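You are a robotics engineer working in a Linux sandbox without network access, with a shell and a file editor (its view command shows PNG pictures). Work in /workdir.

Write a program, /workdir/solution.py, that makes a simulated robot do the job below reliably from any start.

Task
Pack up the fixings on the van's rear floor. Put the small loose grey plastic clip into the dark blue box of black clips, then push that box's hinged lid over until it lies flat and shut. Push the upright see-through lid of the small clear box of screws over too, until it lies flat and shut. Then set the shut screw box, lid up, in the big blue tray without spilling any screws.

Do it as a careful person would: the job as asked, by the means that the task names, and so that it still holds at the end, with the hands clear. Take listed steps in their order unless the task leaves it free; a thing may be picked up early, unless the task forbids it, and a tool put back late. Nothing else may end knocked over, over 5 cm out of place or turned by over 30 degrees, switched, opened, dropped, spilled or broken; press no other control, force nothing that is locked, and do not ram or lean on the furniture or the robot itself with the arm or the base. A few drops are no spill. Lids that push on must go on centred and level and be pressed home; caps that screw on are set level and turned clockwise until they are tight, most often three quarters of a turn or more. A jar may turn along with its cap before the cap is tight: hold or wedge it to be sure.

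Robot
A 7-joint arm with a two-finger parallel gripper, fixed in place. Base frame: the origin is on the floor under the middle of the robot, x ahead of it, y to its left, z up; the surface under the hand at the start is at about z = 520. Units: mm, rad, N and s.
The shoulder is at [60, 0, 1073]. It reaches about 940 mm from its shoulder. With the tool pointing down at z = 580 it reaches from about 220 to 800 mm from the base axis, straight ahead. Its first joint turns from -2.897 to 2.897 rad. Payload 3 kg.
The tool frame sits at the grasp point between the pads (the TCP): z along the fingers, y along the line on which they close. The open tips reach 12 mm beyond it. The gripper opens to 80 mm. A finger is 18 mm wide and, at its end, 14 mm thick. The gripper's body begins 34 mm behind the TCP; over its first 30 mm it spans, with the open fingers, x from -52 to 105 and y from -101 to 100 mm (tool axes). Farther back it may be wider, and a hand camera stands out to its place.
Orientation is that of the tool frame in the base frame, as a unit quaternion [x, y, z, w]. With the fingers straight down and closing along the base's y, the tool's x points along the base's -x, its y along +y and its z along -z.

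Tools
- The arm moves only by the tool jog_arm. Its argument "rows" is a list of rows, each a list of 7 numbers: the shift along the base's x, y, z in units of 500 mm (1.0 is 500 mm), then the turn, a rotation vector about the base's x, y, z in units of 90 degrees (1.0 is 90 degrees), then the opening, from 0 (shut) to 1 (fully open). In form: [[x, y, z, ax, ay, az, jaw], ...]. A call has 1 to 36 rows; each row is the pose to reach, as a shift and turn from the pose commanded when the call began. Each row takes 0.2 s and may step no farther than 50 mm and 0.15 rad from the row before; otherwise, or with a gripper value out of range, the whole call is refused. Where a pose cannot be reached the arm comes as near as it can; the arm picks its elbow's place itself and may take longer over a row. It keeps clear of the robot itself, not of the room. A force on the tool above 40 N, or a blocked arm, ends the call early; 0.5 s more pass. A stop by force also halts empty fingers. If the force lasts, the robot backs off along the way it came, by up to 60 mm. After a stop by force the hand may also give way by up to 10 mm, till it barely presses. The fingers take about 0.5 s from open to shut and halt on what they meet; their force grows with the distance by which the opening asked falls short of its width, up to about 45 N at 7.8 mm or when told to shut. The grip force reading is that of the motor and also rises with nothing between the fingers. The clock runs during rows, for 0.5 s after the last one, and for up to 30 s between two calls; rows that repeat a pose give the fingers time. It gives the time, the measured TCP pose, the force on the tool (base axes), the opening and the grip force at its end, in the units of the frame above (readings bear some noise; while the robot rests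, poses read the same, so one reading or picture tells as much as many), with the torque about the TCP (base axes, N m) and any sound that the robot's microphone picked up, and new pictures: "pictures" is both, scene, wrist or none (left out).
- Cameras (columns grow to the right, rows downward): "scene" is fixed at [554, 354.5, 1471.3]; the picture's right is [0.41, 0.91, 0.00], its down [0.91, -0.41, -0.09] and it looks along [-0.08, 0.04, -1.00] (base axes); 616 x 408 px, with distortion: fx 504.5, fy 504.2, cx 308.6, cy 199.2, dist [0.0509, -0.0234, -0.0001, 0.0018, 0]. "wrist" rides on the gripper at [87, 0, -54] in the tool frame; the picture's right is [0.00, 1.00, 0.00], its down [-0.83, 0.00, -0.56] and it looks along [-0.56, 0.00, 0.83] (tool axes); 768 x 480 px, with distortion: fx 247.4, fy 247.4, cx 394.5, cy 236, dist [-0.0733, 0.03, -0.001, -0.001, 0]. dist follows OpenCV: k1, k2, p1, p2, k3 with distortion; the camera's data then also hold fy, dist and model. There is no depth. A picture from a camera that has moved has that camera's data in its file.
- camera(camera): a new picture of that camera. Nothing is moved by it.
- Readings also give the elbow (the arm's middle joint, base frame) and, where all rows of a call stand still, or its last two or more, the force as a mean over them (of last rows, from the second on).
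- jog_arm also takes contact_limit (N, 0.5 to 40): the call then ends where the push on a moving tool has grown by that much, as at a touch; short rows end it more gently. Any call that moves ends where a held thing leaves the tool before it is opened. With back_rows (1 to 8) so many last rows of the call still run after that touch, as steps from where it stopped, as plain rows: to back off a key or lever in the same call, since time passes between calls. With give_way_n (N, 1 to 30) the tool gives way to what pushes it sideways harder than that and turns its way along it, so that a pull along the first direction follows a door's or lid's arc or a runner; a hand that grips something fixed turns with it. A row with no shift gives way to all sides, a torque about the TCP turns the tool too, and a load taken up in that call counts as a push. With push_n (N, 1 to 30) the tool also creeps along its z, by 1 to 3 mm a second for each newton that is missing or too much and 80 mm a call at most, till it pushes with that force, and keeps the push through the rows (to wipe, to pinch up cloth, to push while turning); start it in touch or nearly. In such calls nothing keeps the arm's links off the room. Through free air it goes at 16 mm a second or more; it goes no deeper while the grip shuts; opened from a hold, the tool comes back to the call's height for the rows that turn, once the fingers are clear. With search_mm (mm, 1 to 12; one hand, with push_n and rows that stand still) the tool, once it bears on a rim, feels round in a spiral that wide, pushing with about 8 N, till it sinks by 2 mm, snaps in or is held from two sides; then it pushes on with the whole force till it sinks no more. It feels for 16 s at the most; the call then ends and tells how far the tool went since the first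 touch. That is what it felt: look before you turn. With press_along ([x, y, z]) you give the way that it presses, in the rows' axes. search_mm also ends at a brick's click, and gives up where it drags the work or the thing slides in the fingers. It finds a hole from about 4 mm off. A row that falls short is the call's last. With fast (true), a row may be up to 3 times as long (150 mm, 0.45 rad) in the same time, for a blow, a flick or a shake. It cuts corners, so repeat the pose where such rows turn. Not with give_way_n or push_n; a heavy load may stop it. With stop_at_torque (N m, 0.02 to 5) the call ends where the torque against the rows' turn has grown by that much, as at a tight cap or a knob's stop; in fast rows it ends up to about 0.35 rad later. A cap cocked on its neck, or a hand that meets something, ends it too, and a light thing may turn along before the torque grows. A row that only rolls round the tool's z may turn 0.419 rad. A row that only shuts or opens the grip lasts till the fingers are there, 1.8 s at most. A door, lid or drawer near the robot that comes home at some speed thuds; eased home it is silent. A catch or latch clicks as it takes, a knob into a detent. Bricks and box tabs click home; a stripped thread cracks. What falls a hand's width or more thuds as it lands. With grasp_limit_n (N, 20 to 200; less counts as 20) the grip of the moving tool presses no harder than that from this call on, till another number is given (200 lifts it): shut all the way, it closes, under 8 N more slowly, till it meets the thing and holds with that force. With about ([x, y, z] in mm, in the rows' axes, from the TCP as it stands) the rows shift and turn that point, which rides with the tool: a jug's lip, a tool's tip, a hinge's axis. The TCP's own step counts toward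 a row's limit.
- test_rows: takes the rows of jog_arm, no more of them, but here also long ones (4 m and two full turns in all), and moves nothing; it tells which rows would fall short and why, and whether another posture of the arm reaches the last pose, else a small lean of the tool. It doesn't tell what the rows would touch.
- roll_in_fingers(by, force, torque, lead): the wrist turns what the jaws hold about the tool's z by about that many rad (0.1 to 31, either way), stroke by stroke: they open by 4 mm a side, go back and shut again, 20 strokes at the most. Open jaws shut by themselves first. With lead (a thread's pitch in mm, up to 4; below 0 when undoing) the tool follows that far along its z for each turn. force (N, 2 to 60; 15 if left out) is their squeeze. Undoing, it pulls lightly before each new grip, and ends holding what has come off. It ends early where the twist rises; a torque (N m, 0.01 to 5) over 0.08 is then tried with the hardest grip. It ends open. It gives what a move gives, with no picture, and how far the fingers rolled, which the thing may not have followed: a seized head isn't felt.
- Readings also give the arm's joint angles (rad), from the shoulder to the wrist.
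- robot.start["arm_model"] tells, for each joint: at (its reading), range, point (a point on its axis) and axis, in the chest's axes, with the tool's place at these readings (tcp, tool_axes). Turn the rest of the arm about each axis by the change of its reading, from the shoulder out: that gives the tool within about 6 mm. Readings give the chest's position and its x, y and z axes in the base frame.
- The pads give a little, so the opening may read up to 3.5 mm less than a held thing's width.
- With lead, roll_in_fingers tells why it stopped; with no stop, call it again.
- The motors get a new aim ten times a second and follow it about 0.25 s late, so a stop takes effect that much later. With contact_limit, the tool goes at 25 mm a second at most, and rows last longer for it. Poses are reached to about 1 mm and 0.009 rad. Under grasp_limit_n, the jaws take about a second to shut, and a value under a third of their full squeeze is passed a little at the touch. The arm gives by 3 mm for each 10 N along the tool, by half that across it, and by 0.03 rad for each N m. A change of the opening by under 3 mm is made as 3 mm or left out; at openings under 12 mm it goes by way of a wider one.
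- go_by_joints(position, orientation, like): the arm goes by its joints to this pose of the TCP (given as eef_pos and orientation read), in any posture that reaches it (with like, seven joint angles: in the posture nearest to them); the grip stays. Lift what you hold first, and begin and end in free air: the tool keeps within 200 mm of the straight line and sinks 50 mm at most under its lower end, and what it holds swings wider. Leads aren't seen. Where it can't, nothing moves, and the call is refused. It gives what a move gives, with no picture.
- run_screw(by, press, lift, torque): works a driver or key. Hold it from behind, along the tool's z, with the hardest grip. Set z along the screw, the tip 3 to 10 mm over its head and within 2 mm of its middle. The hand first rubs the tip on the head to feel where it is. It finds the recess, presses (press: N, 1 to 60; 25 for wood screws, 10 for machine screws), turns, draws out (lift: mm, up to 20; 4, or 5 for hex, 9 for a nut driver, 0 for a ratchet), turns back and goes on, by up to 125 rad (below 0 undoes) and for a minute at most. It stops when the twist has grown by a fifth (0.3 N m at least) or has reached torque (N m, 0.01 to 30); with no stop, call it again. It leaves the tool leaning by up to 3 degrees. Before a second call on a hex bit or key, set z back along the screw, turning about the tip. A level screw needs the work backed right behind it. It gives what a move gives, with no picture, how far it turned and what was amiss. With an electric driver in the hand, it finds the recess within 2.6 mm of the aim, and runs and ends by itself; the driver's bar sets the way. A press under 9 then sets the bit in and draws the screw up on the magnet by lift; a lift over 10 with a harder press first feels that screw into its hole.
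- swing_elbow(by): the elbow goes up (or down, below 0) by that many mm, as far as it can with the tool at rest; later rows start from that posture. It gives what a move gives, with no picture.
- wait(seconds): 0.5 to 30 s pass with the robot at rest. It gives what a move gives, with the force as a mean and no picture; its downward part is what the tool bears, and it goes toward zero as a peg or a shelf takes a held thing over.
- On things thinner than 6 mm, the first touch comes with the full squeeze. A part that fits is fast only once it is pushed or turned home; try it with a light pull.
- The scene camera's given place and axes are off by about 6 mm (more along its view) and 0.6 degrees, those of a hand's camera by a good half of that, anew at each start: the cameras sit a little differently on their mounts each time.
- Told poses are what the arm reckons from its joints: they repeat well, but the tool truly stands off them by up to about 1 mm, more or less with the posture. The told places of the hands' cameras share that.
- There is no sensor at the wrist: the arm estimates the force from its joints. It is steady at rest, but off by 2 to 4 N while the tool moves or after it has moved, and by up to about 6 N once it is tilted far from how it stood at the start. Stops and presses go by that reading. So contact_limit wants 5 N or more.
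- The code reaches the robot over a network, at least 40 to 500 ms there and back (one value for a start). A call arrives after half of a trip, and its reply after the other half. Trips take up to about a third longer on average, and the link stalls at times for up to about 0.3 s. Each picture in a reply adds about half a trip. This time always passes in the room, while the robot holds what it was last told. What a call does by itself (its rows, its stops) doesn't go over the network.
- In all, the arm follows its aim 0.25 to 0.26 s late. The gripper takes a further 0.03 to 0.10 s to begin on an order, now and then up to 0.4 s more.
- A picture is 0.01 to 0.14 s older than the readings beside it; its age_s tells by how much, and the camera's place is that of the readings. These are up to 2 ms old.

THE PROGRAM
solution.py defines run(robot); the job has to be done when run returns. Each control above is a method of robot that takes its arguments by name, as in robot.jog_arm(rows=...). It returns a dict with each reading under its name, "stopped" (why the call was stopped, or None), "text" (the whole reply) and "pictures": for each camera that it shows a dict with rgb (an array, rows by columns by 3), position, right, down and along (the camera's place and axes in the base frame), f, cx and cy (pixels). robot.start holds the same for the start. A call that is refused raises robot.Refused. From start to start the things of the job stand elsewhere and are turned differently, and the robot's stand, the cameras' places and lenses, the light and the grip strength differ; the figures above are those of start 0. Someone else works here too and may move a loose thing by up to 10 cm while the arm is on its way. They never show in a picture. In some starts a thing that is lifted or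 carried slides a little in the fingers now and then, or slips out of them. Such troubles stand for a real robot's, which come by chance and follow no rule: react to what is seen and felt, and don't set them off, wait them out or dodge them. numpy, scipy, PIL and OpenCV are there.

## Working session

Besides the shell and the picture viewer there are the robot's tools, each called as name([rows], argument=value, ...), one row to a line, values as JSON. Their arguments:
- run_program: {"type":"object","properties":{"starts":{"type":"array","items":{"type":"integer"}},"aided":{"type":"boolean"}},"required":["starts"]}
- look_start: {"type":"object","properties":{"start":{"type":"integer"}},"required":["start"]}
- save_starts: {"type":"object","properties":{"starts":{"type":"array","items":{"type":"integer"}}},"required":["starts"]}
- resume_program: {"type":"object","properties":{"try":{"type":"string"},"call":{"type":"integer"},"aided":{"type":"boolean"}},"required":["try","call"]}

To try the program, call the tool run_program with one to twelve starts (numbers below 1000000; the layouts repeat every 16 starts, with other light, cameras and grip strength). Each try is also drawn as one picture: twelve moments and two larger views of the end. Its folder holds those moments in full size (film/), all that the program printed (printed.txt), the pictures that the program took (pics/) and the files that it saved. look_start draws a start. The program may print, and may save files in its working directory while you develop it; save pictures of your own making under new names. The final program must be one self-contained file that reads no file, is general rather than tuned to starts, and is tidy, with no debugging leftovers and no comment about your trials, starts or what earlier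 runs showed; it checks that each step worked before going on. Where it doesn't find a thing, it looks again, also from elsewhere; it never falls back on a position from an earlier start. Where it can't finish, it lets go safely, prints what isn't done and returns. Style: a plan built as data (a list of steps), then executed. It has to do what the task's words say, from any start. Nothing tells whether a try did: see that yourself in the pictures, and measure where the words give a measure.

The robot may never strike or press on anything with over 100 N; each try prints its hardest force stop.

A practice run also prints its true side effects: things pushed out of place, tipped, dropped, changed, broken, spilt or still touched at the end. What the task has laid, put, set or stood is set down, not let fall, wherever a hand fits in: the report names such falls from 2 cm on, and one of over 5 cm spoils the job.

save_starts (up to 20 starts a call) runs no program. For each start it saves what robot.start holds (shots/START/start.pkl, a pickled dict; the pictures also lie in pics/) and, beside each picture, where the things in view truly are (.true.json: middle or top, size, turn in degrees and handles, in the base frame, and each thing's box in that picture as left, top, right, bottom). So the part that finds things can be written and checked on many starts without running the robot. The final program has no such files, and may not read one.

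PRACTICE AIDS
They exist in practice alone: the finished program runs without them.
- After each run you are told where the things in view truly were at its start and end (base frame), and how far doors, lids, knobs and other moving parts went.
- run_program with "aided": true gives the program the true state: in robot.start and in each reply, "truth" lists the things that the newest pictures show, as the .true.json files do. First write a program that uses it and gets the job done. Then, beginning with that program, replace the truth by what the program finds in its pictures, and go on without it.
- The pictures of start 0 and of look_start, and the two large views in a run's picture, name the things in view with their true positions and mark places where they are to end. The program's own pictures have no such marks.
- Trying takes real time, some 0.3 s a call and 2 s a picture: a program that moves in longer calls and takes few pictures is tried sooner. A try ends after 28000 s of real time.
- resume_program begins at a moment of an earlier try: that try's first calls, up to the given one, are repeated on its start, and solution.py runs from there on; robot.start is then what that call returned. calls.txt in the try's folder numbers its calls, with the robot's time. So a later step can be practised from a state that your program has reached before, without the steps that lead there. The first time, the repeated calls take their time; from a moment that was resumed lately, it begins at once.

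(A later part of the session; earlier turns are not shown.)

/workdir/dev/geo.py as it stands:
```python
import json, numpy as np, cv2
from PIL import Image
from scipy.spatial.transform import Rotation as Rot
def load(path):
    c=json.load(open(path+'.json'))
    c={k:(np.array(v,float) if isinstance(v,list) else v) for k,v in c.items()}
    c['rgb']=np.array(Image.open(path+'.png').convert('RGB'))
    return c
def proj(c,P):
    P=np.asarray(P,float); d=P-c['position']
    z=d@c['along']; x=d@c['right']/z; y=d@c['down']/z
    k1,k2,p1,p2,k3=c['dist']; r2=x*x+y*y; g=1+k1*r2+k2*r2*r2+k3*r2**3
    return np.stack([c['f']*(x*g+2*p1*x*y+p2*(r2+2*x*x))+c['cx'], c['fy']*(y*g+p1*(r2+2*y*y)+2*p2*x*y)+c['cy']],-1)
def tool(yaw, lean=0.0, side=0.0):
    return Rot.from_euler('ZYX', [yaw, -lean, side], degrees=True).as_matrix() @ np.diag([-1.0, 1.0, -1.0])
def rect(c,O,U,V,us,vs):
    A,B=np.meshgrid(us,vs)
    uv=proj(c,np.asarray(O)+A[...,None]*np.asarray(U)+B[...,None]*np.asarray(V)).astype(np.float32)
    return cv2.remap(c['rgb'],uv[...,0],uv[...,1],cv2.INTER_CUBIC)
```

```bash
cd /workdir; grep REACH runs/005_start0/printed.txt | head -8 | cut -c1-110; cat > dev/feas.py <<'E'
import json, numpy as np, itertools
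from geo import *
def margin(p, R):
    S = np.array([60, 0, 1073.0]); z = R[:, 2]
    F = p - 207 * z
    d = S - F; r = d - (d @ z) * z
    W = F + 88 * r / np.linalg.norm(r) - S
    w = np.array([np.hypot(*W[:2]), W[2]])
    low = 1.72788 + np.arctan2(82.5, 316) - np.pi / 2
    a = min(low, np.arctan2(-w[1], w[0]))
    E = 326.6 * np.array([np.cos(a), -np.sin(a)])
    return 392.8 - np.linalg.norm(w - E)
def shell(lo,hi,st=6):
    ax=[np.linspace(a,b,max(2,int(np.ceil((b-a)/st))+1)) for a,b in zip(lo,hi)]
    P=np.stack(np.meshgrid(*ax,indexing='ij'),-1).reshape(-1,3)
    return P[((P==lo)|(P==hi)).any(1)]
body=np.vstack([shell([-21,-101,-70],[21,101,-34]),shell([-31,-103,-128],[31,103,-70],10),shell([-53,-18,-90],[-29,18,-45]),shell([73,-15,-84],[106,15,-47]),shell([25,-10,-95],[80,10,-68])])
def fingers(w):
    f=np.vstack([shell([-9.5,0,-12],[9.5,14,12.3],4),shell([-10.5,5,-34],[10.5,26,-12],5)])+[0,w/2,0]
    return np.vstack([f,f*[1,-1,1]])
def sd(P,box):
    c,A,h=box; q=np.abs((P-c)@A)-h
    return np.linalg.norm(np.maximum(q,0),axis=-1)+np.minimum(q.max(-1),0)
def Rz(d): return Rot.from_euler('z',d,degrees=True).as_matrix()
def world(s):
    T={t['name']:t for t in json.load(open(f'../shots/{s}/pics/000_scene.true.json'))['things']}
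    B={}
    for n,L in (('clip box',93.5),('screw box',67)):
        t=T[n]; A=Rz(t['yaw']); B[n]=(np.array(t['centre']),A,np.array(t['size'])/2)
        l=T[n+' lid']; a=np.radians(l['now']); d=-A[:,1]*np.cos(a)+A[:,2]*np.sin(a)
        B[n+' lid']=(np.array(l['pivot'])+d*L/2,np.stack([A[:,0],d,np.cross(A[:,0],d)],1),np.array([t['size'][0]/2,L/2,1.5]))
    t=T['bonded parts tray']; c=np.array(t.get('top',t.get('centre'))); c[2]=535
    B['tray']=(c,Rz(t['yaw']),np.array([150,100,15]))
    return T,B
if __name__=='__main__':
  for s in (0,1,2,4):
    T,B=world(s); c=np.array(T['curtain clip']['centre']); rad=np.degrees(np.arctan2(c[1],c[0]-60)); cy=T['curtain clip']['yaw']+90
    print('== start',s,'radial',round(rad),'clip axis',cy)
    for dy in range(-90,271,15):
        res=[]
        for lean in range(-35,36,5):
          for side in (-6,-3,0,3,6):
            R=tool(cy+dy,lean,side)
            F=fingers(36)@R.T; tip=R@[0,0,12.3]
            p=c-tip; 
            if lean: p=c-R@[np.sign(lean)*6,0,12.3]
            p[2]=520.5-(fingers(20)@R.T)[:,2].min()
            m=margin(p,R)
            if m<2: continue
            P=np.vstack([F,body@R.T])+p
            d={k:sd(P,b).min() for k,b in B.items()}; k=min(d,key=d.get)
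            res.append((min(d[k],15)-abs(side)*1.5-abs(lean)*.1,lean,side,round(m,1),round(d[k],1),k))
        if res: print('  dyaw',dy,max(res)[1:])
    del B['screw box lid']; sb=B.pop('screw box'); del B['clip box lid']; c=sb[0]; A=sb[1]; yaw=T['screw box']['yaw']
    sb=(c+[0,0,1],A,sb[2]+[0,0,1])
    for flip in (0,180):
      for off in (0,10,20,30):
        res=[]
        for lean in range(0,41,5):
          for side in (-10,-5,0,5,10):
           for z in (536,540,544):
            R=tool(yaw,lean,side)@Rz(flip); p=c-A[:,0]*off; p[2]=z
            m=margin(p,R)
            P=np.vstack([fingers(80),body])@R.T+p
            d={k:sd(P,b).min() for k,b in B.items()}; d['own']=sd(body@R.T+p,sb).min(); d['floor']=P[:,2].min()-520+3; k=min(d,key=d.get)
            res.append((min(d[k],8)+min(m,6)*2-abs(side)*.5-abs(lean)*.05-(z-536)*.2,lean,side,z,round(m,1),round(d[k],1),k))
        print('  box flip',flip,'off',off,max(res)[1:])
E
cd dev; python3 feas.py | sed 's/np.float64//g'
```

```text
REACH 45 535 0 0 727.1 margin -1.5 would fall short: row 5 (row 5: joint 2 at its end (1 is at the shoulder); 
REACH 45 535 0 15 758.3 margin -1.5 would fall short: row 6 (row 6: joint 2 at its end (1 is at the shoulder);
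REACH 45 535 -35 25 759.9 margin -0.1 would fall short: row 6 (row 6: joint 2 at its end (1 is at the shoulder
REACH 45 535 0 30 764.8 margin -1.6 would fall short: row 6 (row 6: joint 2 at its end (1 is at the shoulder);
REACH 45 640 0 0 773.0 margin -1.9 would fall short: row 4 (row 4: the arm is stretched; short by 4.0 mm and 0
REACH 45 640 0 30 837.0 margin -2.1 would fall short: row 5 (row 5: joint 2 at its end (1 is at the shoulder);
REACH 45 640 30 20 815.7 margin -1.1 would fall short: row 5 (row 5: joint 2 at its end (1 is at the shoulder)
REACH 135 535 0 0 727.1 margin -1.5 would fall short: row 5 (row 5: joint 2 at its end (1 is at the shoulder);
== start 0 radial 41 clip axis 45.0
  dyaw -90 (0, 6, (7.4), (8.5), 'tray')
  dyaw -75 (5, 3, (2.2), (11.5), 'tray')
  dyaw -60 (10, 0, (2.4), (6.5), 'clip box')
  dyaw -45 (10, 0, (5.7), (2.3), 'clip box')
  dyaw -30 (10, -3, (5.7), (4.5), 'clip box')
  dyaw -15 (10, 0, (9.1), (-1.9), 'clip box')
  dyaw 0 (10, 0, (9.3), (-1.9), 'clip box')
  dyaw 15 (10, 0, (8.5), (-1.3), 'clip box lid')
  dyaw 30 (10, 0, (6.7), (-0.6), 'clip box lid')
  dyaw 45 (10, 0, (3.8), (-3.9), 'clip box')
  dyaw 60 (5, -3, (2.5), (5.6), 'clip box')
  dyaw 75 (0, -6, (7.2), (7.4), 'clip box lid')
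  dyaw 90 (0, -6, (7.4), (-1.4), 'clip box lid')
  dyaw 105 (-25, 0, (2.1), (-0.3), 'clip box lid')
  dyaw 120 (-10, 0, (2.4), (4.7), 'clip box lid')
  dyaw 135 (-25, 0, (19.7), (4.8), 'tray')
  dyaw 150 (-10, 3, (5.7), (4.5), 'clip box')
  dyaw 165 (-10, 0, (9.1), (-1.9), 'clip box')
  dyaw 180 (-10, 0, (9.3), (-1.9), 'clip box')
  dyaw 195 (-10, 0, (8.5), (-1.3), 'clip box lid')
  dyaw 210 (-10, 0, (6.7), (-0.6), 'clip box lid')
  dyaw 225 (-10, 0, (3.8), (-1.0), 'clip box lid')
  dyaw 240 (-5, 3, (2.5), (11.2), 'clip box lid')
  dyaw 255 (-10, 3, (2.9), (9.0), 'clip box lid')
  dyaw 270 (0, 6, (7.4), (8.5), 'tray')
  box flip 0 off 0 (15, 10, 544, (2.1), (3.8), 'floor')
  box flip 0 off 10 (15, 5, 544, (4.9), (8.2), 'floor')
  box flip 0 off 20 (15, 0, 544, (6.1), (12.0), 'tray')
  box flip 0 off 30 (15, 0, 540, (10.1), (8.0), 'tray')
  box flip 180 off 0 (30, 5, 544, (5.2), (7.6), 'floor')
  box flip 180 off 10 (25, 0, 544, (7.1), (11.8), 'floor')
  box flip 180 off 20 (20, 0, 540, (8.0), (8.2), 'floor')
  box flip 180 off 30 (15, 0, 540, (10.1), (8.7), 'floor')
== start 1 radial 0 clip axis 0.0
  dyaw -90 (0, 0, (9.3), (16.8), 'tray')
  dyaw -75 (0, 0, (9.3), (14.1), 'clip box lid')
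  dyaw -60 (10, -3, (12.3), (13.0), 'clip box')
  dyaw -45 (10, -3, (17.1), (8.7), 'clip box')
  dyaw -30 (0, -3, (6.1), (5.7), 'clip box')
  dyaw -15 (0, 0, (9.3), (-1.4), 'clip box lid')
  dyaw 0 (0, 0, (9.3), (-1.3), 'clip box lid')
  dyaw 15 (0, 0, (9.3), (-1.3), 'clip box lid')
  dyaw 30 (0, 0, (9.3), (-1.2), 'clip box lid')
  dyaw 45 (-5, 0, (4.0), (6.9), 'clip box lid')
  dyaw 60 (-5, 0, (5.7), (15.6), 'tray')
  dyaw 75 (-10, 0, (3.3), (3.8), 'clip box lid')
  dyaw 90 (0, 0, (9.3), (-1.3), 'clip box lid')
  dyaw 105 (-30, 0, (13.0), (4.2), 'clip box lid')
  dyaw 120 (-5, 3, (7.1), (9.8), 'clip box')
  dyaw 135 (-10, 3, (17.1), (8.7), 'clip box')
  dyaw 150 (0, 3, (6.1), (5.7), 'clip box')
  dyaw 165 (0, 0, (9.3), (-1.4), 'clip box lid')
  dyaw 180 (0, 0, (9.3), (-1.3), 'clip box lid')
  dyaw 195 (0, 0, (9.3), (-1.3), 'clip box lid')
  dyaw 210 (0, 0, (9.3), (-1.2), 'clip box lid')
  dyaw 225 (5, 0, (4.0), (6.9), 'clip box lid')
  dyaw 240 (0, 0, (9.3), (16.2), 'clip box lid')
  dyaw 255 (0, 0, (9.3), (14.1), 'clip box lid')
  dyaw 270 (0, 0, (9.3), (16.8), 'tray')
  box flip 0 off 0 (15, 5, 544, (5.3), (8.2), 'floor')
  box flip 0 off 10 (15, 0, 544, (5.5), (12.0), 'tray')
  box flip 0 off 20 (15, 0, 540, (9.1), (8.0), 'tray')
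  box flip 0 off 30 (10, 0, 540, (9.9), (9.2), 'floor')
  box flip 180 off 0 (25, 0, 544, (6.6), (11.8), 'floor')
  box flip 180 off 10 (20, 0, 540, (7.2), (8.2), 'floor')
  box flip 180 off 20 (15, 0, 540, (9.1), (8.7), 'floor')
  box flip 180 off 30 (10, 0, 540, (9.9), (9.2), 'floor')
== start 2 radial 37 clip axis 45.0
  dyaw -90 (5, 6, (2.9), (7.4), 'tray')
  dyaw -75 (15, 3, (3.6), (8.3), 'tray')
  dyaw -60 (15, 0, (3.2), (2.8), 'tray')
  dyaw -45 (15, 0, (7.7), (2.7), 'clip box')
  dyaw -30 (10, 0, (3.1), (-1.9), 'clip box')
  dyaw -15 (10, 0, (4.0), (-1.9), 'clip box')
  dyaw 0 (10, 0, (4.0), (-1.9), 'clip box')
  dyaw 15 (10, 0, (2.9), (-1.5), 'clip box lid')
  dyaw 30 (15, 0, (7.2), (-1.4), 'clip box lid')
  dyaw 45 (10, -3, (3.4), (-2.5), 'clip box')
  dyaw 60 (5, -6, (3.4), (5.8), 'clip box')
  dyaw 75 (0, -6, (2.0), (6.7), 'clip box lid')
  dyaw 90 (-5, -6, (2.9), (-1.5), 'clip box lid')
  dyaw 105 (-30, -3, (6.5), (1.3), 'tray')
  dyaw 120 (-30, 0, (11.8), (4.8), 'tray')
  dyaw 135 (-25, 0, (15.9), (5.2), 'clip box')
  dyaw 150 (-10, 0, (3.1), (-1.9), 'clip box')
  dyaw 165 (-10, 0, (4.0), (-1.9), 'clip box')
  dyaw 180 (-10, 0, (4.0), (-1.9), 'clip box')
  dyaw 195 (-10, 0, (2.9), (-1.5), 'clip box lid')
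  dyaw 210 (-15, 0, (7.2), (-1.4), 'clip box lid')
  dyaw 225 (-15, 0, (2.6), (-1.1), 'clip box lid')
  dyaw 240 (-5, 6, (3.4), (7.4), 'tray')
  dyaw 255 (0, 6, (2.0), (8.5), 'tray')
  dyaw 270 (5, 6, (2.9), (7.4), 'tray')
  box flip 0 off 0 (15, 5, 544, (1.6), (8.2), 'floor')
  box flip 0 off 10 (15, 5, 544, (8.3), (8.2), 'floor')
  box flip 0 off 20 (15, 0, 540, (8.3), (8.0), 'tray')
  box flip 0 off 30 (10, 0, 540, (9.2), (9.2), 'floor')
  box flip 180 off 0 (30, 0, 544, (6.5), (10.9), 'own')
  box flip 180 off 10 (20, 0, 540, (5.9), (8.2), 'floor')
  box flip 180 off 20 (15, 0, 540, (8.3), (8.7), 'floor')
  box flip 180 off 30 (10, 0, 540, (9.2), (9.2), 'floor')
== start 4 radial 33 clip axis 45.0
  dyaw -75 (25, 3, (2.2), (3.9), 'tray')
  dyaw -60 (15, 3, (2.6), (3.2), 'tray')
  dyaw -45 (15, 3, (5.2), (-1.5), 'clip box')
  dyaw -30 (15, -3, (3.1), (2.5), 'clip box')
  dyaw -15 (15, 0, (5.0), (-3.8), 'clip box')
  dyaw 0 (15, 0, (4.6), (-3.8), 'clip box')
  dyaw 15 (15, 0, (2.8), (-1.5), 'clip box lid')
  dyaw 30 (20, 0, (4.2), (-2.4), 'clip box')
  dyaw 45 (15, -6, (5.2), (-10.2), 'clip box')
  dyaw 105 (-30, -3, (2.8), (1.3), 'tray')
  dyaw 120 (-30, 0, (7.4), (4.8), 'tray')
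  dyaw 135 (-25, 0, (10.5), (4.8), 'tray')
  dyaw 150 (-15, 3, (3.1), (2.5), 'clip box')
  dyaw 165 (-15, 0, (5.0), (-3.8), 'clip box')
  dyaw 180 (-15, 0, (4.6), (-3.8), 'clip box')
  dyaw 195 (-15, 0, (2.8), (-1.5), 'clip box lid')
  dyaw 210 (-20, 0, (4.2), (-1.3), 'clip box lid')
  dyaw 225 (-20, 3, (3.2), (0.1), 'clip box lid')
  box flip 0 off 0 (15, 5, 544, (1.4), (8.2), 'floor')
  box flip 0 off 10 (15, 5, 544, (8.4), (8.2), 'floor')
  box flip 0 off 20 (15, 0, 540, (9.2), (8.0), 'tray')
  box flip 0 off 30 (10, 0, 540, (10.3), (9.2), 'floor')
  box flip 180 off 0 (30, 0, 544, (6.7), (10.9), 'own')
  box flip 180 off 10 (20, 0, 540, (6.7), (8.2), 'floor')
  box flip 180 off 20 (15, 0, 540, (9.2), (8.7), 'floor')
  box flip 180 off 30 (10, 0, 540, (10.3), (9.2), 'floor')
```

```bash
cd /workdir; cat > dev/head2.py <<'E'
import numpy as np
from scipy.spatial.transform import Rotation as Rot
UP = np.array([0, 0, 1.0])
def heading(deg):
    return np.array([np.cos(np.radians(deg)), np.sin(np.radians(deg)), 0.0])
def orient(yaw, tilt):
    lean = Rot.from_rotvec([tilt[1], -tilt[0], 0], degrees=True)
    return (lean * Rot.from_euler('z', yaw, degrees=True)).as_matrix() @ np.diag([-1.0, 1.0, -1.0])
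def pose(p, yaw, tilt=(0, 0), w=80):
    return np.array([*p, yaw, tilt[0], tilt[1], w], float)
def rot(q):
    return orient(q[3], q[4:6])
def up(q, d):
    q = q.copy(); q[2] += d; return q
def at(q, z):
    q = q.copy(); q[2] = z; return q
def wide(q, w):
    q = q.copy(); q[6] = w; return q
class Arm:
    def __init__(s, robot, yaw=0):
        s.r = robot; s.last = robot.start
        s.q = pose([0, 0, 0], yaw, w=s.last['grip_width']); s.sync()
    def sync(s):
        R = Rot.from_quat(s.last['orientation']).as_matrix(); z = R[:, 2]
        t = z[:2] / max(np.hypot(*z[:2]), 1e-9) * np.degrees(np.arccos(np.clip(-z[2], -1, 1)))
        F = orient(0, t).T @ R
        yaw = -np.degrees(np.arctan2(F[1, 0], F[0, 0]))
        yaw = s.q[3] + (yaw - s.q[3] + 180) % 360 - 180
        s.q = pose(s.last['eef_pos'], yaw, t, s.q[6])
    def go(s, *qs, step=40, hold=2, tag='', **kw):
        way = []; a = s.q
        for b in qs:
            d = b - a
            n = int(max(1, np.ceil(np.linalg.norm(d[:3]) / step), np.ceil(np.linalg.norm(d[3:6]) / 7.5)))
            way += [a + d * k / n for k in range(1, n + 1)]; a = b
        way += [a] * hold
        while way:
            part, way = way[:36], way[36:]
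            R0 = rot(s.q)
            rows = [[float(v) for v in (*((q[:3] - s.q[:3]) / 500), *(Rot.from_matrix(rot(q) @ R0.T).as_rotvec() / (np.pi / 2)), np.clip(q[6] / 80, 0, 1))] for q in part]
            k = dict(kw)
            if way: k.pop('pictures', None)
            s.last = s.r.jog_arm(rows=rows, **k); s.q = part[-1]
            if s.last['stopped']:
                s.sync(); break
        L = s.last
        print(tag, np.round(a[:3], 1), '->', L['eef_pos'], 'F', L['ft_force'], 'w', L['grip_width'], L['gripper_force'], 'q', np.round(L['joint angles'], 2), [l[:90] for l in L['text'].split('\n') if not l.startswith(('clock', 'eef', 'orien', 'ft_', 'torque', 'grip', 'joint', 'elbow', 'chest', 'mean'))])
        if 'pictures' in kw:
            print('    ', [(t['name'], t.get('now') if 'now' in t else (t['centre'], t['yaw'], t['tilt'])) for t in L.get('truth', []) if t['name'] in ('curtain clip', 'clip box', 'clip box lid', 'screw box', 'screw box lid')])
        return L
E
cat dev/head2.py > solution.py; cat >> solution.py <<'E'
def shut(a, T, name, L, s, yaw, tilt):
    t = T[name]; e = heading(t['yaw']); b = heading(t['yaw'] + 90); piv = np.array(T[name + ' lid']['pivot'])
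    R = orient(yaw, tilt); sg = np.sign(R[:, 1] @ b)
    off = R @ [0, sg * 40, 12.3]
    def q(phi, gap=1.5):
        l = -b * np.cos(np.radians(phi)) + UP * np.sin(np.radians(phi)); n = b * np.sin(np.radians(phi)) + UP * np.cos(np.radians(phi))
        return pose(piv + e * s + l * (L - 16) + n * gap - off, yaw, tilt, 80)
    p0 = T[name + ' lid']['now']
    q0 = q(p0, 18)
    a.go(at(a.q, 710), at(q0, 710), q0, pictures='both', tag='behind')
    for lo, hi in ((p0, 80), (80, 50), (50, 25), (25, 10)):
        a.go(*[q(f) for f in np.linspace(lo, hi, 6)], step=8, pictures='both', tag=f'sweep {hi}')
    a.go(up(a.q, 40), pictures='both', tag='off')
    q1 = pose(piv - b * (L - 12) + UP * 13.5, yaw, (0, 0) if name == 'clip box' else tilt, 0)
    a.go(up(q1, 30), up(q1, 12), tag='over')
    a.go(up(q1, -4), step=1, contact_limit=6, tag='touch', pictures='both')
    for k in range(4):
        a.go(up(a.q, -1.2), step=1, tag='press', pictures='wrist')
    a.go(up(a.q, 60), pictures='both', tag='off')


def run(robot):
    a = Arm(robot)
    T = {t['name']: t for t in robot.start['truth']}
    c = np.array(T['curtain clip']['centre']); cy = T['curtain clip']['yaw'] + 90
    yaw = cy + 122; tilt = -28 * heading(yaw)[:2]; R = orient(yaw, tilt)
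    low = R @ [9.5, 0, 12.3]; low2 = R @ [-9.5, 0, 12.3]
    if low2[2] < low[2]: low = low2
    p = c + heading(cy) * 2.5 - low + heading(yaw) * 2; p[2] = 520 - low[2]
    g = pose(p, yaw, tilt, 40)
    a.go(at(g, 730), pictures='both')
    a.go(up(g, 30), pictures='wrist')
    a.go(up(g, 5), pictures='wrist')
    a.go(up(g, -4), step=1, contact_limit=5, tag='floor')
    a.go(up(a.q, 0.7), tag='backoff')
    a.go(wide(a.q, 0), hold=5, grasp_limit_n=20, pictures='wrist', tag='grip')
    a.go(up(a.q, 20), step=10, pictures='wrist', tag='lift')
    cb = T['clip box']; b = heading(cb['yaw'] + 90)
    d = pose(np.array(cb['centre']) - b * 12, cb['yaw'] + 90, (0, 0), 0)
    a.go(at(a.q, 700), at(d, 700), at(d, 600), pictures='both', tag='over box')
    a.go(at(d, 562), step=15, pictures='wrist', tag='in box')
    a.go(wide(a.q, 38), hold=4, pictures='wrist', tag='release')
    a.go(at(a.q, 620), pictures='both', tag='out')
    rad = heading(np.degrees(np.arctan2(c[1], c[0] - 60)))[:2]
    shut(a, T, 'clip box', 93.5, 0, cb['yaw'] + 180, 6 * rad)
    sb = T['screw box']
    shut(a, T, 'screw box', 67, -15, sb['yaw'], 12 * heading(sb['yaw'])[:2])
    T.update({t['name']: t for t in a.last['truth']}); sb = T['screw box']
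    e = heading(sb['yaw'])
    g = pose(np.array(sb['centre']) - e * 18 + UP * 6, sb['yaw'], 15 * e[:2], 80)
    a.go(at(wide(a.q, 80), 620), at(g, 620), pictures='both')
    a.go(g, step=15, pictures='both')
    a.go(wide(g, 0), hold=5, grasp_limit_n=40, pictures='both', tag='grip')
    a.go(up(a.q, 42), step=10, pictures='both', tag='lift')
    tr = T['bonded parts tray']; tc = np.array(tr.get('top', tr.get('centre')))
    d = a.q.copy(); d[:2] = tc[:2] - e[:2] * 18
    a.go(d, step=20, pictures='both', tag='carry')
    a.go(at(d, g[2] + 8), step=10)
    a.go(at(d, g[2] - 2), step=1, contact_limit=5, tag='set')
    a.go(wide(a.q, 80), hold=4)
    a.go(up(a.q, 120), pictures='both')
E
```

```text
(no output)
```

run_program(starts=[4], aided=true)

```text
start 4: the program ran to its end; ended at 111 s after 46 calls; force stops 0; side effects: none; picture: runs/006_start4/film.png
truly, at the start (base frame, mm): curtain clip middle [688.0, 405.0, 523.0], turned -45.0 degrees; clip box middle [735.0, 283.0, 543.0], turned -45.0 degrees; clip box lid middle [780.0, 328.0, 612.0], turned to 110.0 degrees (shut 0.0, open 110.0); screw box lid middle [609.0, 554.0, 585.0], turned to 90.0 degrees (shut 0.0, open 150.0); screw box middle [616.0, 520.0, 535.0], turned 12.0 degrees; bonded parts tray top [474.0, 389.0, 523.0], turned -45.0 degrees; bonded parts tray middle [474.0, 389.0, 535.0], turned -45.0 degrees
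truly, at the end (base frame, mm): clip box middle [736.0, 283.0, 543.0], turned -45.0 degrees; clip box lid middle [734.0, 281.0, 570.0], turned to 2.6 degrees (shut 0.0, open 110.0); screw box lid middle [475.0, 389.0, 558.0], turned to 3.4 degrees (shut 0.0, open 150.0); screw box middle [475.0, 389.0, 539.0], turned 12.0 degrees; bonded parts tray top [474.0, 389.0, 523.0], turned -45.0 degrees; screw middle [440.0, 375.0, 549.0], turned -174.0 degrees; screw middle [438.0, 388.0, 549.0], turned -174.0 degrees; screw middle [467.0, 368.0, 549.0], turned -163.0 degrees; screw middle [459.0, 406.0, 549.0], turned 17.0 degrees; screw middle [443.0, 363.0, 549.0], turned -164.0 degrees; screw middle [435.0, 401.0, 549.0], turned 7.0 degrees; screw middle [491.0, 373.0, 549.0], turned -165.0 degrees; screw middle [483.0, 411.0, 549.0], turned -174.0 degrees; screw middle [462.0, 372.0, 543.0], turned -81.0 degrees; screw middle [456.0, 399.0, 543.0], turned -77.0 degrees; screw middle [451.0, 370.0, 543.0], turned 105.0 degrees
truly, parts that move: clip box lid turns from 0 (shut) to 110 (open) degrees: 110 at the start, 1.7 to 110 on the way, 2.6 at the end; screw box lid turns from 0 (shut) to 150 (open) degrees: 90 at the start, 2.6 to 90 on the way, 3.4 at the end; first castor wheel turns from 0 (shut) to 360 (open) degrees: -0 at the start, -0 to -0 on the way, -0 at the end
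.6), ('screw box lid', 2.6), ('screw box', ([617.0, 520.0, 535.0], 12.0, 0))]
off [619.8 499.4 625. ] -> [618.8, 498.9, 624.2] F [0.5, 1.2, -0.4] w 0.0 16.3 q [ 0.82  1.34 -0.11  1.15 -0.03  0.48  0.62] []
     [('clip box', ([736.0, 283.0, 543.0], -45.0, 0)), ('clip box lid', 2.6), ('screw box lid', 3.4), ('screw box', ([615.0, 519.0, 535.0], 12.0, 0))]
 [597.4 515.3 620. ] -> [596.4, 514.6, 619.7] F [1.3, -0.2, 0.0] w 79.9 0.0 q [ 0.89  1.33 -0.15  1.22 -0.04  0.39  0.69] []
     [('clip box', ([736.0, 283.0, 543.0], -45.0, 0)), ('clip box lid', 2.6), ('screw box lid', 3.4), ('screw box', ([615.0, 519.0, 535.0], 12.0, 0))]
 [597.4 515.3 541. ] -> [596.5, 515.0, 540.9] F [-0.2, 0.0, 0.3] w 79.9 0.1 q [ 0.86  1.62 -0.15  0.86 -0.03  0.45  0.71] []
     [('clip box', ([736.0, 283.0, 543.0], -45.0, 0)), ('clip box lid', 2.6), ('screw box lid', 3.4), ('screw box', ([615.0, 519.0, 535.0], 12.0, 0))]
grip [597.4 515.3 541. ] -> [596.5, 515.0, 540.9] F [-0.2, 0.2, 0.0] w 65.9 21.3 q [ 0.86  1.62 -0.15  0.86 -0.03  0.45  0.71] []
     [('clip box', ([736.0, 283.0, 543.0], -45.0, 0)), ('clip box lid', 2.6), ('screw box lid', 3.4), ('screw box', ([615.0, 519.0, 535.0], 12.0, 0))]
lift [597.4 515.3 583. ] -> [596.6, 514.6, 582.6] F [0.1, 0.9, -2.9] w 65.9 20.6 q [ 0.88  1.45 -0.15  1.08 -0.04  0.4   0.7 ] []
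     [('clip box', ([736.0, 283.0, 543.0], -45.0, 0)), ('clip box lid', 2.6), ('screw box lid', 3.4), ('screw box', ([615.0, 518.0, 577.0], 12.0, 0))]
carry [456.4 385.3 583. ] -> [456.2, 385.0, 582.8] F [1.9, 0.1, -1.9] w 65.9 21.1 q [ 1.01  1.11 -0.2   1.99 -0.02 -0.16  0.76] []
     [('clip box', ([736.0, 283.0, 543.0], -45.0, 0)), ('clip box lid', 2.6), ('screw box lid', 3.4), ('screw box', ([475.0, 389.0, 577.0], 12.0, 0))]
 [456.4 385.3 549. ] -> [455.6, 384.7, 548.1] F [1.0, 0.7, -2.7] w 65.9 21.2 q [ 1.01  1.22 -0.19  1.91 -0.01 -0.17  0.76] []
set [456.4 385.3 539. ] -> [456.1, 385.4, 544.8] F [1.2, 1.2, -0.2] w 65.9 20.7 q [ 1.01  1.23 -0.19  1.9  -0.01 -0.17  0.76] ['stopped in row 7: the force on the tool changed by as much as was asked; the commanded pos']
 [456.1 385.4 544.8] -> [456.0, 385.4, 544.8] F [1.0, 1.0, 0.2] w 79.9 0.1 q [ 1.01  1.23 -0.19  1.9  -0.01 -0.17  0.76] []
 [456.1 385.4 664.8] -> [455.2, 384.8, 664.6] F [0.9, 1.8, -1.6] w 79.9 0.0 q [ 1.04  0.87 -0.22  2.17 -0.02 -0.09  0.72] []
     [('clip box', ([736.0, 283.0, 543.0], -45.0, 0)), ('clip box lid', 2.6), ('screw box lid', 3.4), ('screw box', ([475.0, 389.0, 539.0], 12.0, 0))]
```

```bash
cd /workdir; head -62 runs/006_start4/printed.txt | sed -e 's/ q \[[^]]*\]//' -e "s/('clip box', ([^)]*)), //" -e 's/the force on the tool changed by.*//' | cut -c1-200; ls runs/006_start4/pics/*wrist.png | xargs -n1 basename | tr '\n' ' '
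```

```text
 [690.4 406.6 730. ] -> [690.5, 406.5, 729.7] F [0.4, 1.1, -1.1] w 38.9 0.1 []
     [('curtain clip', ([688.0, 405.0, 523.0], -45.0, 0)), ('clip box lid', 110.0), ('screw box lid', 90.0), ('screw box', ([616.0, 520.0, 535.0], 12.0, 0))]
 [690.4 406.6 565.3] -> [689.9, 406.8, 565.3] F [-0.4, 1.6, -2.5] w 38.9 0.1 []
     [('curtain clip', ([688.0, 405.0, 523.0], -45.0, 0)), ('clip box lid', 110.0), ('screw box', ([616.0, 520.0, 535.0], 12.0, 0))]
 [690.4 406.6 540.3] -> [689.6, 406.7, 540.6] F [-1.1, 2.0, -2.8] w 38.9 0.1 []
     [('curtain clip', ([688.0, 405.0, 523.0], -45.0, 0)), ('clip box lid', 110.0), ('screw box', ([616.0, 520.0, 535.0], 12.0, 0))]
floor [690.4 406.6 531.3] -> [689.8, 407.1, 535.0] F [-2.4, 1.4, -0.5] w 39.2 0.5 ['stopped in row 8: 
backoff [689.8 407.1 535.7] -> [690.5, 407.0, 536.3] F [-1.6, 1.3, -2.0] w 38.9 0.0 []
grip [689.8 407.1 535.7] -> [690.4, 407.0, 536.2] F [-1.8, 1.2, -2.0] w 24.6 21.5 []
     [('curtain clip', ([688.0, 406.0, 523.0], -45.0, 0)), ('clip box lid', 110.0), ('screw box', ([616.0, 520.0, 535.0], 12.0, 0))]
lift [689.8 407.1 555.7] -> [690.3, 406.9, 556.0] F [-1.8, 2.0, -1.9] w 24.6 21.7 []
     [('curtain clip', ([688.0, 406.0, 543.0], -45.0, 0)), ('clip box lid', 110.0), ('screw box', ([616.0, 520.0, 535.0], 12.0, 0))]
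over box [726.5 274.5 600. ] -> [726.7, 274.2, 600.1] F [0.2, 1.7, -0.9] w 24.6 21.4 []
     [('curtain clip', ([732.0, 280.0, 590.0], -171.0, 28)), ('clip box lid', 110.0), ('screw box lid', 90.0), ('screw box', ([616.0, 520.0, 535.0], 12.0, 0))]
in box [726.5 274.5 562. ] -> [727.2, 274.5, 562.4] F [0.9, 0.6, 0.2] w 24.6 20.7 []
     [('curtain clip', ([732.0, 280.0, 552.0], -171.0, 28)), ('clip box lid', 110.0), ('screw box lid', 90.0), ('screw box', ([616.0, 520.0, 535.0], 12.0, 0))]
release [726.5 274.5 562. ] -> [727.1, 274.5, 562.3] F [1.0, 0.6, 0.3] w 37.5 0.1 []
     [('clip box lid', 110.0), ('screw box lid', 90.0), ('screw box', ([616.0, 520.0, 535.0], 12.0, 0))]
out [726.5 274.5 620. ] -> [727.3, 274.7, 620.0] F [-0.4, 0.2, 0.7] w 37.5 0.1 []
     [('curtain clip', ([735.0, 257.0, 527.0], 152.0, 177)), ('clip box lid', 110.0), ('screw box lid', 90.0), ('screw box', ([616.0, 520.0, 535.0], 12.0, 0))]
behind [769.5 316.8 641.8] -> [769.9, 316.3, 641.6] F [0.2, 1.1, 0.7] w 79.9 0.0 []
     [('curtain clip', ([735.0, 257.0, 527.0], 152.0, 177)), ('clip box lid', 110.0), ('screw box lid', 90.0), ('screw box', ([616.0, 520.0, 535.0], 12.0, 0))]
sweep 80 [730.3 277.7 651.7] -> [731.1, 277.1, 651.7] F [1.1, 1.2, 0.7] w 79.9 0.0 []
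     [('curtain clip', ([735.0, 257.0, 527.0], 152.0, 177)), ('clip box lid', 78.6), ('screw box lid', 90.0), ('screw box', ([616.0, 520.0, 535.0], 12.0, 0))]
sweep 50 [704.4 251.7 635.5] -> [704.8, 251.5, 635.3] F [0.8, 0.7, 0.8] w 79.9 0.0 []
     [('curtain clip', ([735.0, 257.0, 527.0], 152.0, 177)), ('clip box lid', 48.5), ('screw box lid', 90.0), ('screw box', ([616.0, 520.0, 535.0], 12.0, 0))]
sweep 25 [689.6 236.9 609.3] -> [690.4, 236.8, 609.4] F [-0.5, 0.1, -0.1] w 79.9 0.2 []
     [('curtain clip', ([735.0, 257.0, 527.0], 152.0, 177)), ('clip box lid', 23.1), ('screw box lid', 90.0), ('screw box', ([616.0, 520.0, 535.0], 12.0, 0))]
sweep 10 [685.  232.4 590.1] -> [685.2, 231.6, 590.4] F [1.5, 0.6, -0.1] w 79.9 0.0 []
     [('curtain clip', ([735.0, 257.0, 527.0], 152.0, 177)), ('clip box lid', 8.6), ('screw box lid', 90.0), ('screw box', ([616.0, 520.0, 535.0], 12.0, 0))]
off [685.  232.4 630.1] -> [685.1, 231.7, 630.0] F [1.7, 0.9, 0.6] w 79.9 0.1 []
     [('clip box lid', 8.6), ('screw box lid', 90.0), ('screw box', ([616.0, 520.0, 535.0], 12.0, 0))]
over [710.4 257.4 592.5] -> [710.3, 257.0, 592.4] F [1.3, 0.5, -0.6] w 0.0 16.2 []
touch [710.4 257.4 576.5] -> [712.0, 257.5, 585.8] F [2.1, 1.1, 1.7] w 0.0 15.8 ['stopped in row 11: 
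     [('clip box lid', 2.4), ('screw box lid', 90.0), ('screw box', ([616.0, 520.0, 535.0], 12.0, 0))]
press [712.  257.5 584.6] -> [711.2, 257.2, 585.4] F [2.8, 1.7, 3.4] w 0.0 16.6 []
     [('clip box lid', 2.2), ('screw box lid', 90.0), ('screw box', ([616.0, 520.0, 535.0], 12.0, 0))]
press [712.  257.5 583.4] -> [711.5, 257.4, 585.0] F [2.6, 0.3, 5.3] w 0.0 16.7 []
     [('clip box lid', 2.0), ('screw box lid', 90.0), ('screw box', ([616.0, 520.0, 535.0], 12.0, 0))]
press [712.  257.5 582.2] -> [711.6, 257.3, 584.6] F [1.5, -0.2, 7.3] w 0.0 16.5 []
     [('clip box lid', 1.8), ('screw box lid', 90.0), ('screw box', ([616.0, 520.0, 535.0], 12.0, 0))]
press [712.  257.5 581. ] -> [711.6, 257.4, 584.4] F [1.5, -0.3, 7.8] w 0.0 16.0 []
     [('clip box lid', 1.7), ('screw box lid', 90.0), ('screw box', ([616.0, 520.0, 535.0], 12.0, 0))]
off [712.  257.5 641. ] -> [710.7, 257.2, 640.3] F [1.6, 1.8, 0.1] w 0.0 15.9 []
     [('clip box lid', 2.6), ('screw box lid', 90.0), ('screw box', ([616.0, 520.0, 535.0], 12.0, 0))]
behind [596.4 527.8 614. ] -> [595.0, 527.1, 612.9] F [-0.2, 1.3, -0.6] w 79.9 0.0 []
     [('clip box lid', 2.6), ('screw box lid', 90.0), ('screw box', ([616.0, 520.0, 535.0], 12.0, 0))]
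sweep 80 [601.7 503.  613.5] -> [600.2, 502.8, 612.4] F [1.0, 1.5, -1.6] w 79.9 0.0 []
     [('clip box lid', 2.6), ('screw box lid', 78.4), ('screw box', ([616.0, 520.0, 535.0], 12.0, 0))]
sweep 50 [606.7 479.3 603.1] -> [605.5, 479.5, 602.0] F [0.3, 2.0, -0.7] w 79.9 0.1 []
     [('clip box lid', 2.6), ('screw box lid', 47.1), ('screw box', ([616.0, 520.0, 535.0], 12.0, 0))]
sweep 25 [609.6 465.6 585.9] -> [608.1, 465.0, 584.8] F [0.4, 0.4, 0.1] w 79.9 0.1 []
     [('clip box lid', 2.6), ('screw box lid', 21.1), ('screw box', ([616.0, 520.0, 535.0], 12.0, 0))]
sweep 10 [610.5 461.4 573.4] -> [609.4, 460.9, 572.8] F [-0.4, 1.3, -0.6] w 79.9 0.0 []
     [('clip box lid', 2.6), ('screw box lid', 6.4), ('screw box', ([616.0, 520.0, 535.0], 12.0, 0))]
off [610.5 461.4 613.4] -> [608.9, 461.0, 612.4] F [1.0, 2.0, -2.4] w 79.9 0.1 []
     [('clip box lid', 2.6), ('screw box lid', 6.4), ('screw box', ([616.0, 520.0, 535.0], 12.0, 0))]
over [620.4 499.2 576.5] -> [619.0, 498.8, 575.3] F [2.1, 1.7, -1.0] w 0.0 16.6 []
touch [620.4 499.2 560.5] -> [619.8, 499.4, 569.8] F [1.0, 1.2, 1.4] w 0.0 17.1 ['stopped in row 10: 
     [('clip box lid', 2.6), ('screw box lid', 3.2), ('screw box', ([616.0, 520.0, 535.0], 12.0, 0))]
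press [619.8 499.4 568.6] -> [619.7, 498.9, 569.4] F [0.4, 0.7, 3.4] w 0.0 16.5 []
     [('clip box lid', 2.6), ('screw box lid', 2.9), ('screw box', ([616.0, 520.0, 535.0], 12.0, 0))]
000_wrist.png 001_wrist.png 002_wrist.png 003_wrist.png 007_wrist.png 008_wrist.png 009_wrist.png 010_wrist.png 011_wrist.png 012_wrist.png 013_wrist.png 014_wrist.png 015_wrist.png 016_wrist.png 017_wrist.png 018_wrist.png 020_wrist.png 021_wrist.png 022_wrist.png 023_wrist.png 024_wrist.png 026_wrist.png 027_wrist.png 028_wrist.png 029_wrist.png 030_wrist.png 031_wrist.png 032_wrist.png 034_wrist.png 035_wrist.png 036_wrist.png 037_wrist.png 038_wrist.png 040_wrist.png 041_wrist.png 042_wrist.png 043_wrist.png 044_wrist.png 045_wrist.png 050_wrist.png 
```

View /workdir/runs/006_start4/film.png

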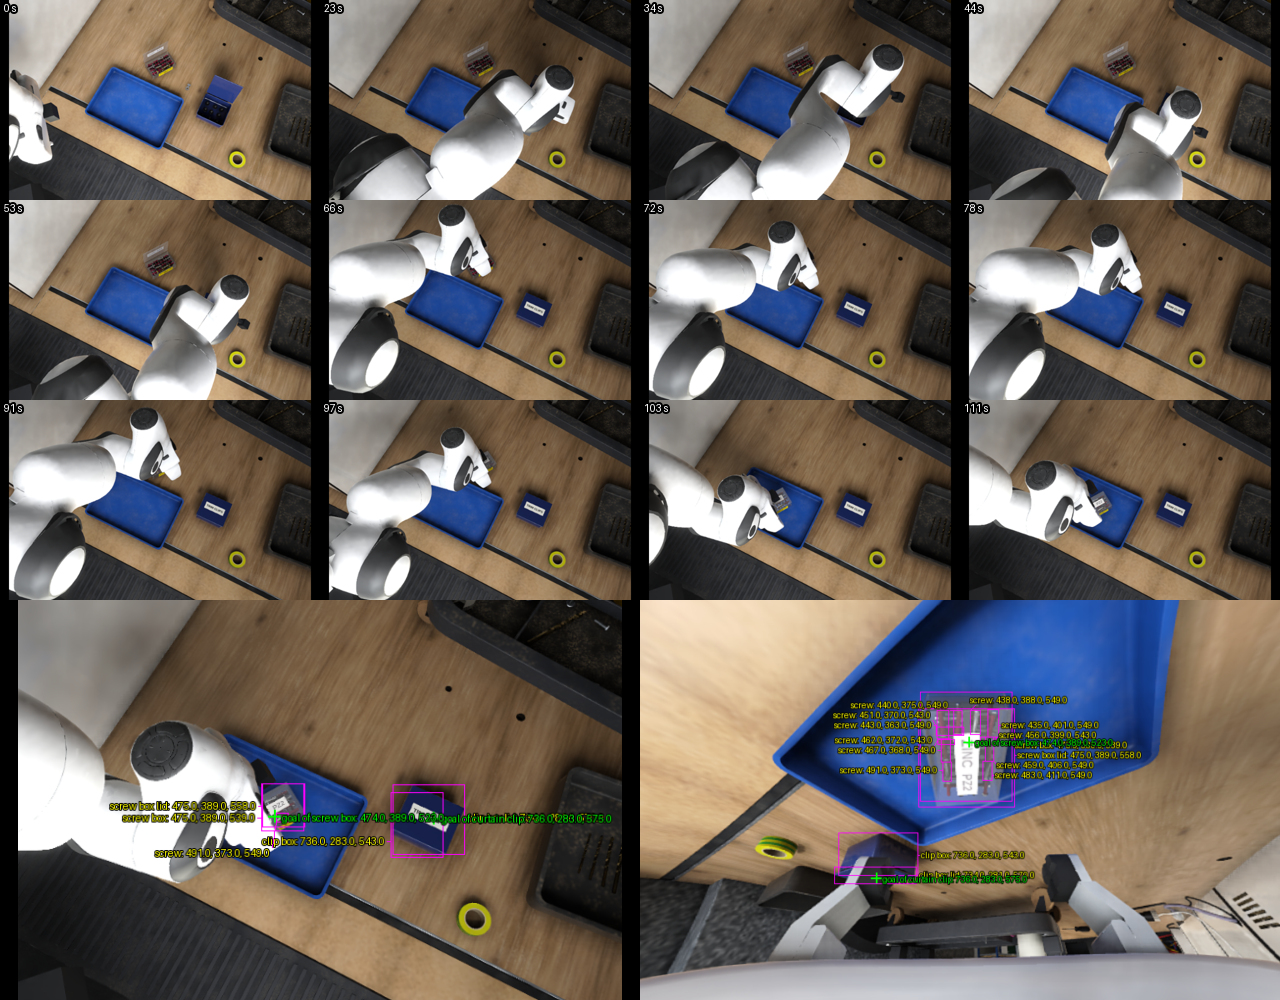

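```bash
cd /workdir; sed -n '17,36p' runs/006_start4/calls.txt | tr '\n' ';'; cat dev/head2.py > solution.py; cat >> solution.py <<'E'
def run(robot):
    a = Arm(robot, yaw=135 if robot.start['eef_pos'][0] > 680 else 12)
    a.q[6] = 0
    def show(L):
        print('   z', round(a.q[2], 1), L['eef_pos'], L['ft_force'], [(t['name'], t.get('now')) for t in L.get('truth', []) if 'lid' in t['name']], [l for l in L['text'].split('\n') if not l.startswith(('clock', 'eef', 'orien', 'ft_', 'torque', 'grip', 'joint', 'elbow', 'chest', 'mean'))], [k for k in L if k not in robot.start])
    import builtins, io, contextlib
    for k in range(12):
        with contextlib.redirect_stdout(io.StringIO()):
            L = a.go(up(a.q, -1.5), step=1, tag='press', pictures='wrist')
        show(L)
        if L['ft_force'][2] > 30 or L['stopped']: break
    a.go(up(a.q, 60), pictures='both', tag='off')
E
```

```text
17 47.7 s jog_arm;18 49.6 s jog_arm;19 52.5 s jog_arm;20 54.2 s jog_arm;21 55.8 s jog_arm;22 57.4 s jog_arm;23 59.0 s jog_arm;24 60.6 s jog_arm;25 66.3 s jog_arm;26 69.2 s jog_arm;27 71.7 s jog_arm;28 74.2 s jog_arm;29 76.8 s jog_arm;30 78.2 s jog_arm;31 80.2 s jog_arm;32 82.9 s jog_arm;33 84.6 s jog_arm;34 86.2 s jog_arm;35 87.8 s jog_arm;36 89.4 s jog_arm;
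```

resume_program(try="runs/006_start4", call=20, aided=true)

```text
start 4: the program ran to its end; ended at 75 s after 13 calls; force stops 0; side effects: none; picture: runs/007_start4/film.png
truly, at the start (base frame, mm): curtain clip middle [688.0, 405.0, 523.0], turned -45.0 degrees; clip box middle [735.0, 283.0, 543.0], turned -45.0 degrees; clip box lid middle [780.0, 328.0, 612.0], turned to 110.0 degrees (shut 0.0, open 110.0); screw box lid middle [609.0, 554.0, 585.0], turned to 90.0 degrees (shut 0.0, open 150.0); screw box middle [616.0, 520.0, 535.0], turned 12.0 degrees; bonded parts tray top [474.0, 389.0, 523.0], turned -45.0 degrees; bonded parts tray middle [474.0, 389.0, 535.0], turned -45.0 degrees
truly, at the end (base frame, mm): clip box middle [735.0, 283.0, 543.0], turned -45.0 degrees; clip box lid middle [734.0, 282.0, 568.0], turned to -0.0 degrees (shut 0.0, open 110.0); screw box lid middle [609.0, 554.0, 585.0], turned to 90.0 degrees (shut 0.0, open 150.0); screw box middle [616.0, 520.0, 535.0], turned 12.0 degrees; bonded parts tray top [474.0, 389.0, 523.0], turned -45.0 degrees; insulating tape middle [750.0, 99.0, 529.0], turned -45.0 degrees; screw middle [656.0, 508.0, 545.0], turned 10.0 degrees; screw middle [632.0, 503.0, 545.0], turned -165.0 degrees; screw middle [608.0, 498.0, 545.0], turned -163.0 degrees; screw middle [584.0, 493.0, 545.0], turned -164.0 degrees; screw middle [653.0, 521.0, 545.0], turned -167.0 degrees; screw middle [629.0, 516.0, 545.0], turned -172.0 degrees; screw middle [605.0, 511.0, 545.0], turned 7.0 degrees; bonded parts tray middle [474.0, 389.0, 535.0], turned -45.0 degrees; screw middle [581.0, 506.0, 545.0], turned -174.0 degrees; screw middle [650.0, 534.0, 545.0], turned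 14.0 degrees
truly, parts that move: clip box lid turns from 0 (shut) to 110 (open) degrees: 110 at the start, -0 to 110 on the way, -0 at the end; screw box lid turns from 0 (shut) to 150 (open) degrees: 90 at the start, 90 to 90 on the way, 90 at the end
   z 583.8 [711.7, 257.3, 584.9] [1.0, 1.1, 5.6] [('clip box lid', 2.0), ('screw box lid', 90.0)] [] []
   z 582.3 [711.6, 257.2, 584.5] [1.1, 0.1, 7.5] [('clip box lid', 1.7), ('screw box lid', 90.0)] [] []
   z 580.8 [710.9, 257.4, 582.2] [-0.5, 0.2, 7.6] [('clip box lid', -0.0), ('screw box lid', 90.0)] ['heard: click'] ['heard']
   z 579.3 [711.7, 257.6, 582.3] [0.1, 0.3, 9.2] [('clip box lid', -0.0), ('screw box lid', 90.0)] [] []
   z 577.8 [711.8, 257.6, 582.2] [0.1, 0.6, 12.6] [('clip box lid', -0.0), ('screw box lid', 90.0)] [] []
   z 576.3 [712.0, 257.7, 582.2] [-0.8, 0.1, 14.7] [('clip box lid', -0.0), ('screw box lid', 90.0)] [] []
   z 574.8 [712.4, 257.9, 581.8] [-3.2, -0.8, 19.1] [('clip box lid', -0.0), ('screw box lid', 90.0)] [] []
   z 573.3 [712.8, 258.2, 581.8] [-2.2, -1.2, 20.4] [('clip box lid', -0.0), ('screw box lid', 90.0)] [] []
   z 571.8 [713.3, 258.2, 581.6] [-2.0, 0.2, 21.8] [('clip box lid', -0.0), ('screw box lid', 90.0)] [] []
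   z 570.3 [713.7, 258.3, 581.8] [-4.5, -0.8, 26.2] [('clip box lid', -0.0), ('screw box lid', 90.0)] [] []
   z 568.8 [714.2, 258.5, 581.8] [-3.3, -1.3, 27.4] [('clip box lid', -0.0), ('screw box lid', 90.0)] [] []
   z 567.3 [714.9, 258.6, 581.6] [-4.3, -0.5, 31.0] [('clip box lid', -0.0), ('screw box lid', 90.0)] [] []
off [711.4 257.1 627.3] -> [710.6, 256.9, 625.6] F [0.1, 0.9, 0.2] w 0.0 17.0 q [ 0.12  1.27  0.32  1.29 -0.51  0.66 -1.73] []
     [('clip box', ([735.0, 283.0, 543.0], -45.0, 0)), ('clip box lid', -0.0), ('screw box lid', 90.0), ('screw box', ([616.0, 520.0, 535.0], 12.0, 0))]
```

resume_program(try="runs/006_start4", call=34, aided=true)

```text
start 4: the program ran to its end; ended at 107 s after 13 calls; force stops 0; side effects: none; picture: runs/008_start4/film.png
truly, at the start (base frame, mm): curtain clip middle [688.0, 405.0, 523.0], turned -45.0 degrees; clip box middle [735.0, 283.0, 543.0], turned -45.0 degrees; clip box lid middle [780.0, 328.0, 612.0], turned to 110.0 degrees (shut 0.0, open 110.0); screw box lid middle [609.0, 554.0, 585.0], turned to 90.0 degrees (shut 0.0, open 150.0); screw box middle [616.0, 520.0, 535.0], turned 12.0 degrees; bonded parts tray top [474.0, 389.0, 523.0], turned -45.0 degrees; bonded parts tray middle [474.0, 389.0, 535.0], turned -45.0 degrees
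truly, at the end (base frame, mm): clip box middle [736.0, 283.0, 543.0], turned -45.0 degrees; clip box lid middle [734.0, 281.0, 570.0], turned to 2.6 degrees (shut 0.0, open 110.0); screw box lid middle [615.0, 520.0, 552.0], turned to -0.0 degrees (shut 0.0, open 150.0); screw box middle [615.0, 520.0, 535.0], turned 12.0 degrees; bonded parts tray top [474.0, 389.0, 523.0], turned -45.0 degrees; screw middle [607.0, 498.0, 545.0], turned -163.0 degrees; screw middle [631.0, 503.0, 545.0], turned -165.0 degrees; screw middle [613.0, 505.0, 539.0], turned 104.0 degrees; screw middle [623.0, 507.0, 539.0], turned -74.0 degrees; screw middle [602.0, 503.0, 539.0], turned -81.0 degrees; screw middle [634.0, 510.0, 539.0], turned 108.0 degrees; screw middle [583.0, 493.0, 545.0], turned -164.0 degrees; screw middle [655.0, 509.0, 545.0], turned 10.0 degrees; screw middle [581.0, 506.0, 545.0], turned -174.0 degrees; screw middle [591.0, 500.0, 539.0], turned 105.0 degrees; screw middle [645.0, 512.0, 539.0], turned 97.0 degrees
truly, parts that move: clip box lid turns from 0 (shut) to 110 (open) degrees: 110 at the start, 1.7 to 110 on the way, 2.6 at the end; screw box lid turns from 0 (shut) to 150 (open) degrees: 90 at the start, -0 to 90 on the way, -0 at the end
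   z 567.9 [620.4, 499.8, 569.2] [1.9, 0.8, 6.3] [('clip box lid', 2.6), ('screw box lid', 2.6)] [] []
   z 566.4 [620.4, 499.9, 569.0] [0.9, -0.2, 8.1] [('clip box lid', 2.6), ('screw box lid', 2.4)] [] []
   z 564.9 [620.5, 500.2, 568.7] [0.0, -1.2, 10.0] [('clip box lid', 2.6), ('screw box lid', 2.3)] [] []
   z 563.4 [620.4, 500.1, 566.7] [0.4, -0.3, 10.3] [('clip box lid', 2.6), ('screw box lid', -0.0)] ['heard: click'] ['heard']
   z 561.9 [620.6, 500.2, 566.6] [-0.1, -0.8, 12.1] [('clip box lid', 2.6), ('screw box lid', -0.0)] [] []
   z 560.4 [620.8, 500.5, 566.6] [-0.8, -1.6, 14.3] [('clip box lid', 2.6), ('screw box lid', -0.0)] [] []
   z 558.9 [621.6, 501.3, 566.4] [-2.1, -3.3, 18.2] [('clip box lid', 2.6), ('screw box lid', -0.0)] [] []
   z 557.4 [622.0, 501.8, 566.4] [-0.8, -3.0, 19.0] [('clip box lid', 2.6), ('screw box lid', -0.0)] [] []
   z 555.9 [622.3, 502.2, 566.0] [-1.6, -3.1, 22.0] [('clip box lid', 2.6), ('screw box lid', -0.0)] [] []
   z 554.4 [622.7, 502.7, 566.0] [-2.1, -3.7, 23.9] [('clip box lid', 2.6), ('screw box lid', -0.0)] [] []
   z 552.9 [623.1, 503.3, 566.0] [-3.2, -4.2, 27.5] [('clip box lid', 2.6), ('screw box lid', -0.0)] [] []
   z 551.4 [623.5, 503.7, 566.0] [-1.2, -3.6, 28.4] [('clip box lid', 2.6), ('screw box lid', -0.0)] [] []
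off [619.8 499.1 611.4] -> [618.3, 498.6, 608.5] F [0.7, 0.6, -0.5] w 0.0 16.3 q [ 0.82  1.39 -0.11  1.1  -0.03  0.48  0.62] []
     [('clip box', ([736.0, 283.0, 543.0], -45.0, 0)), ('clip box lid', 2.6), ('screw box lid', -0.0), ('screw box', ([615.0, 520.0, 535.0], 12.0, 0))]
```

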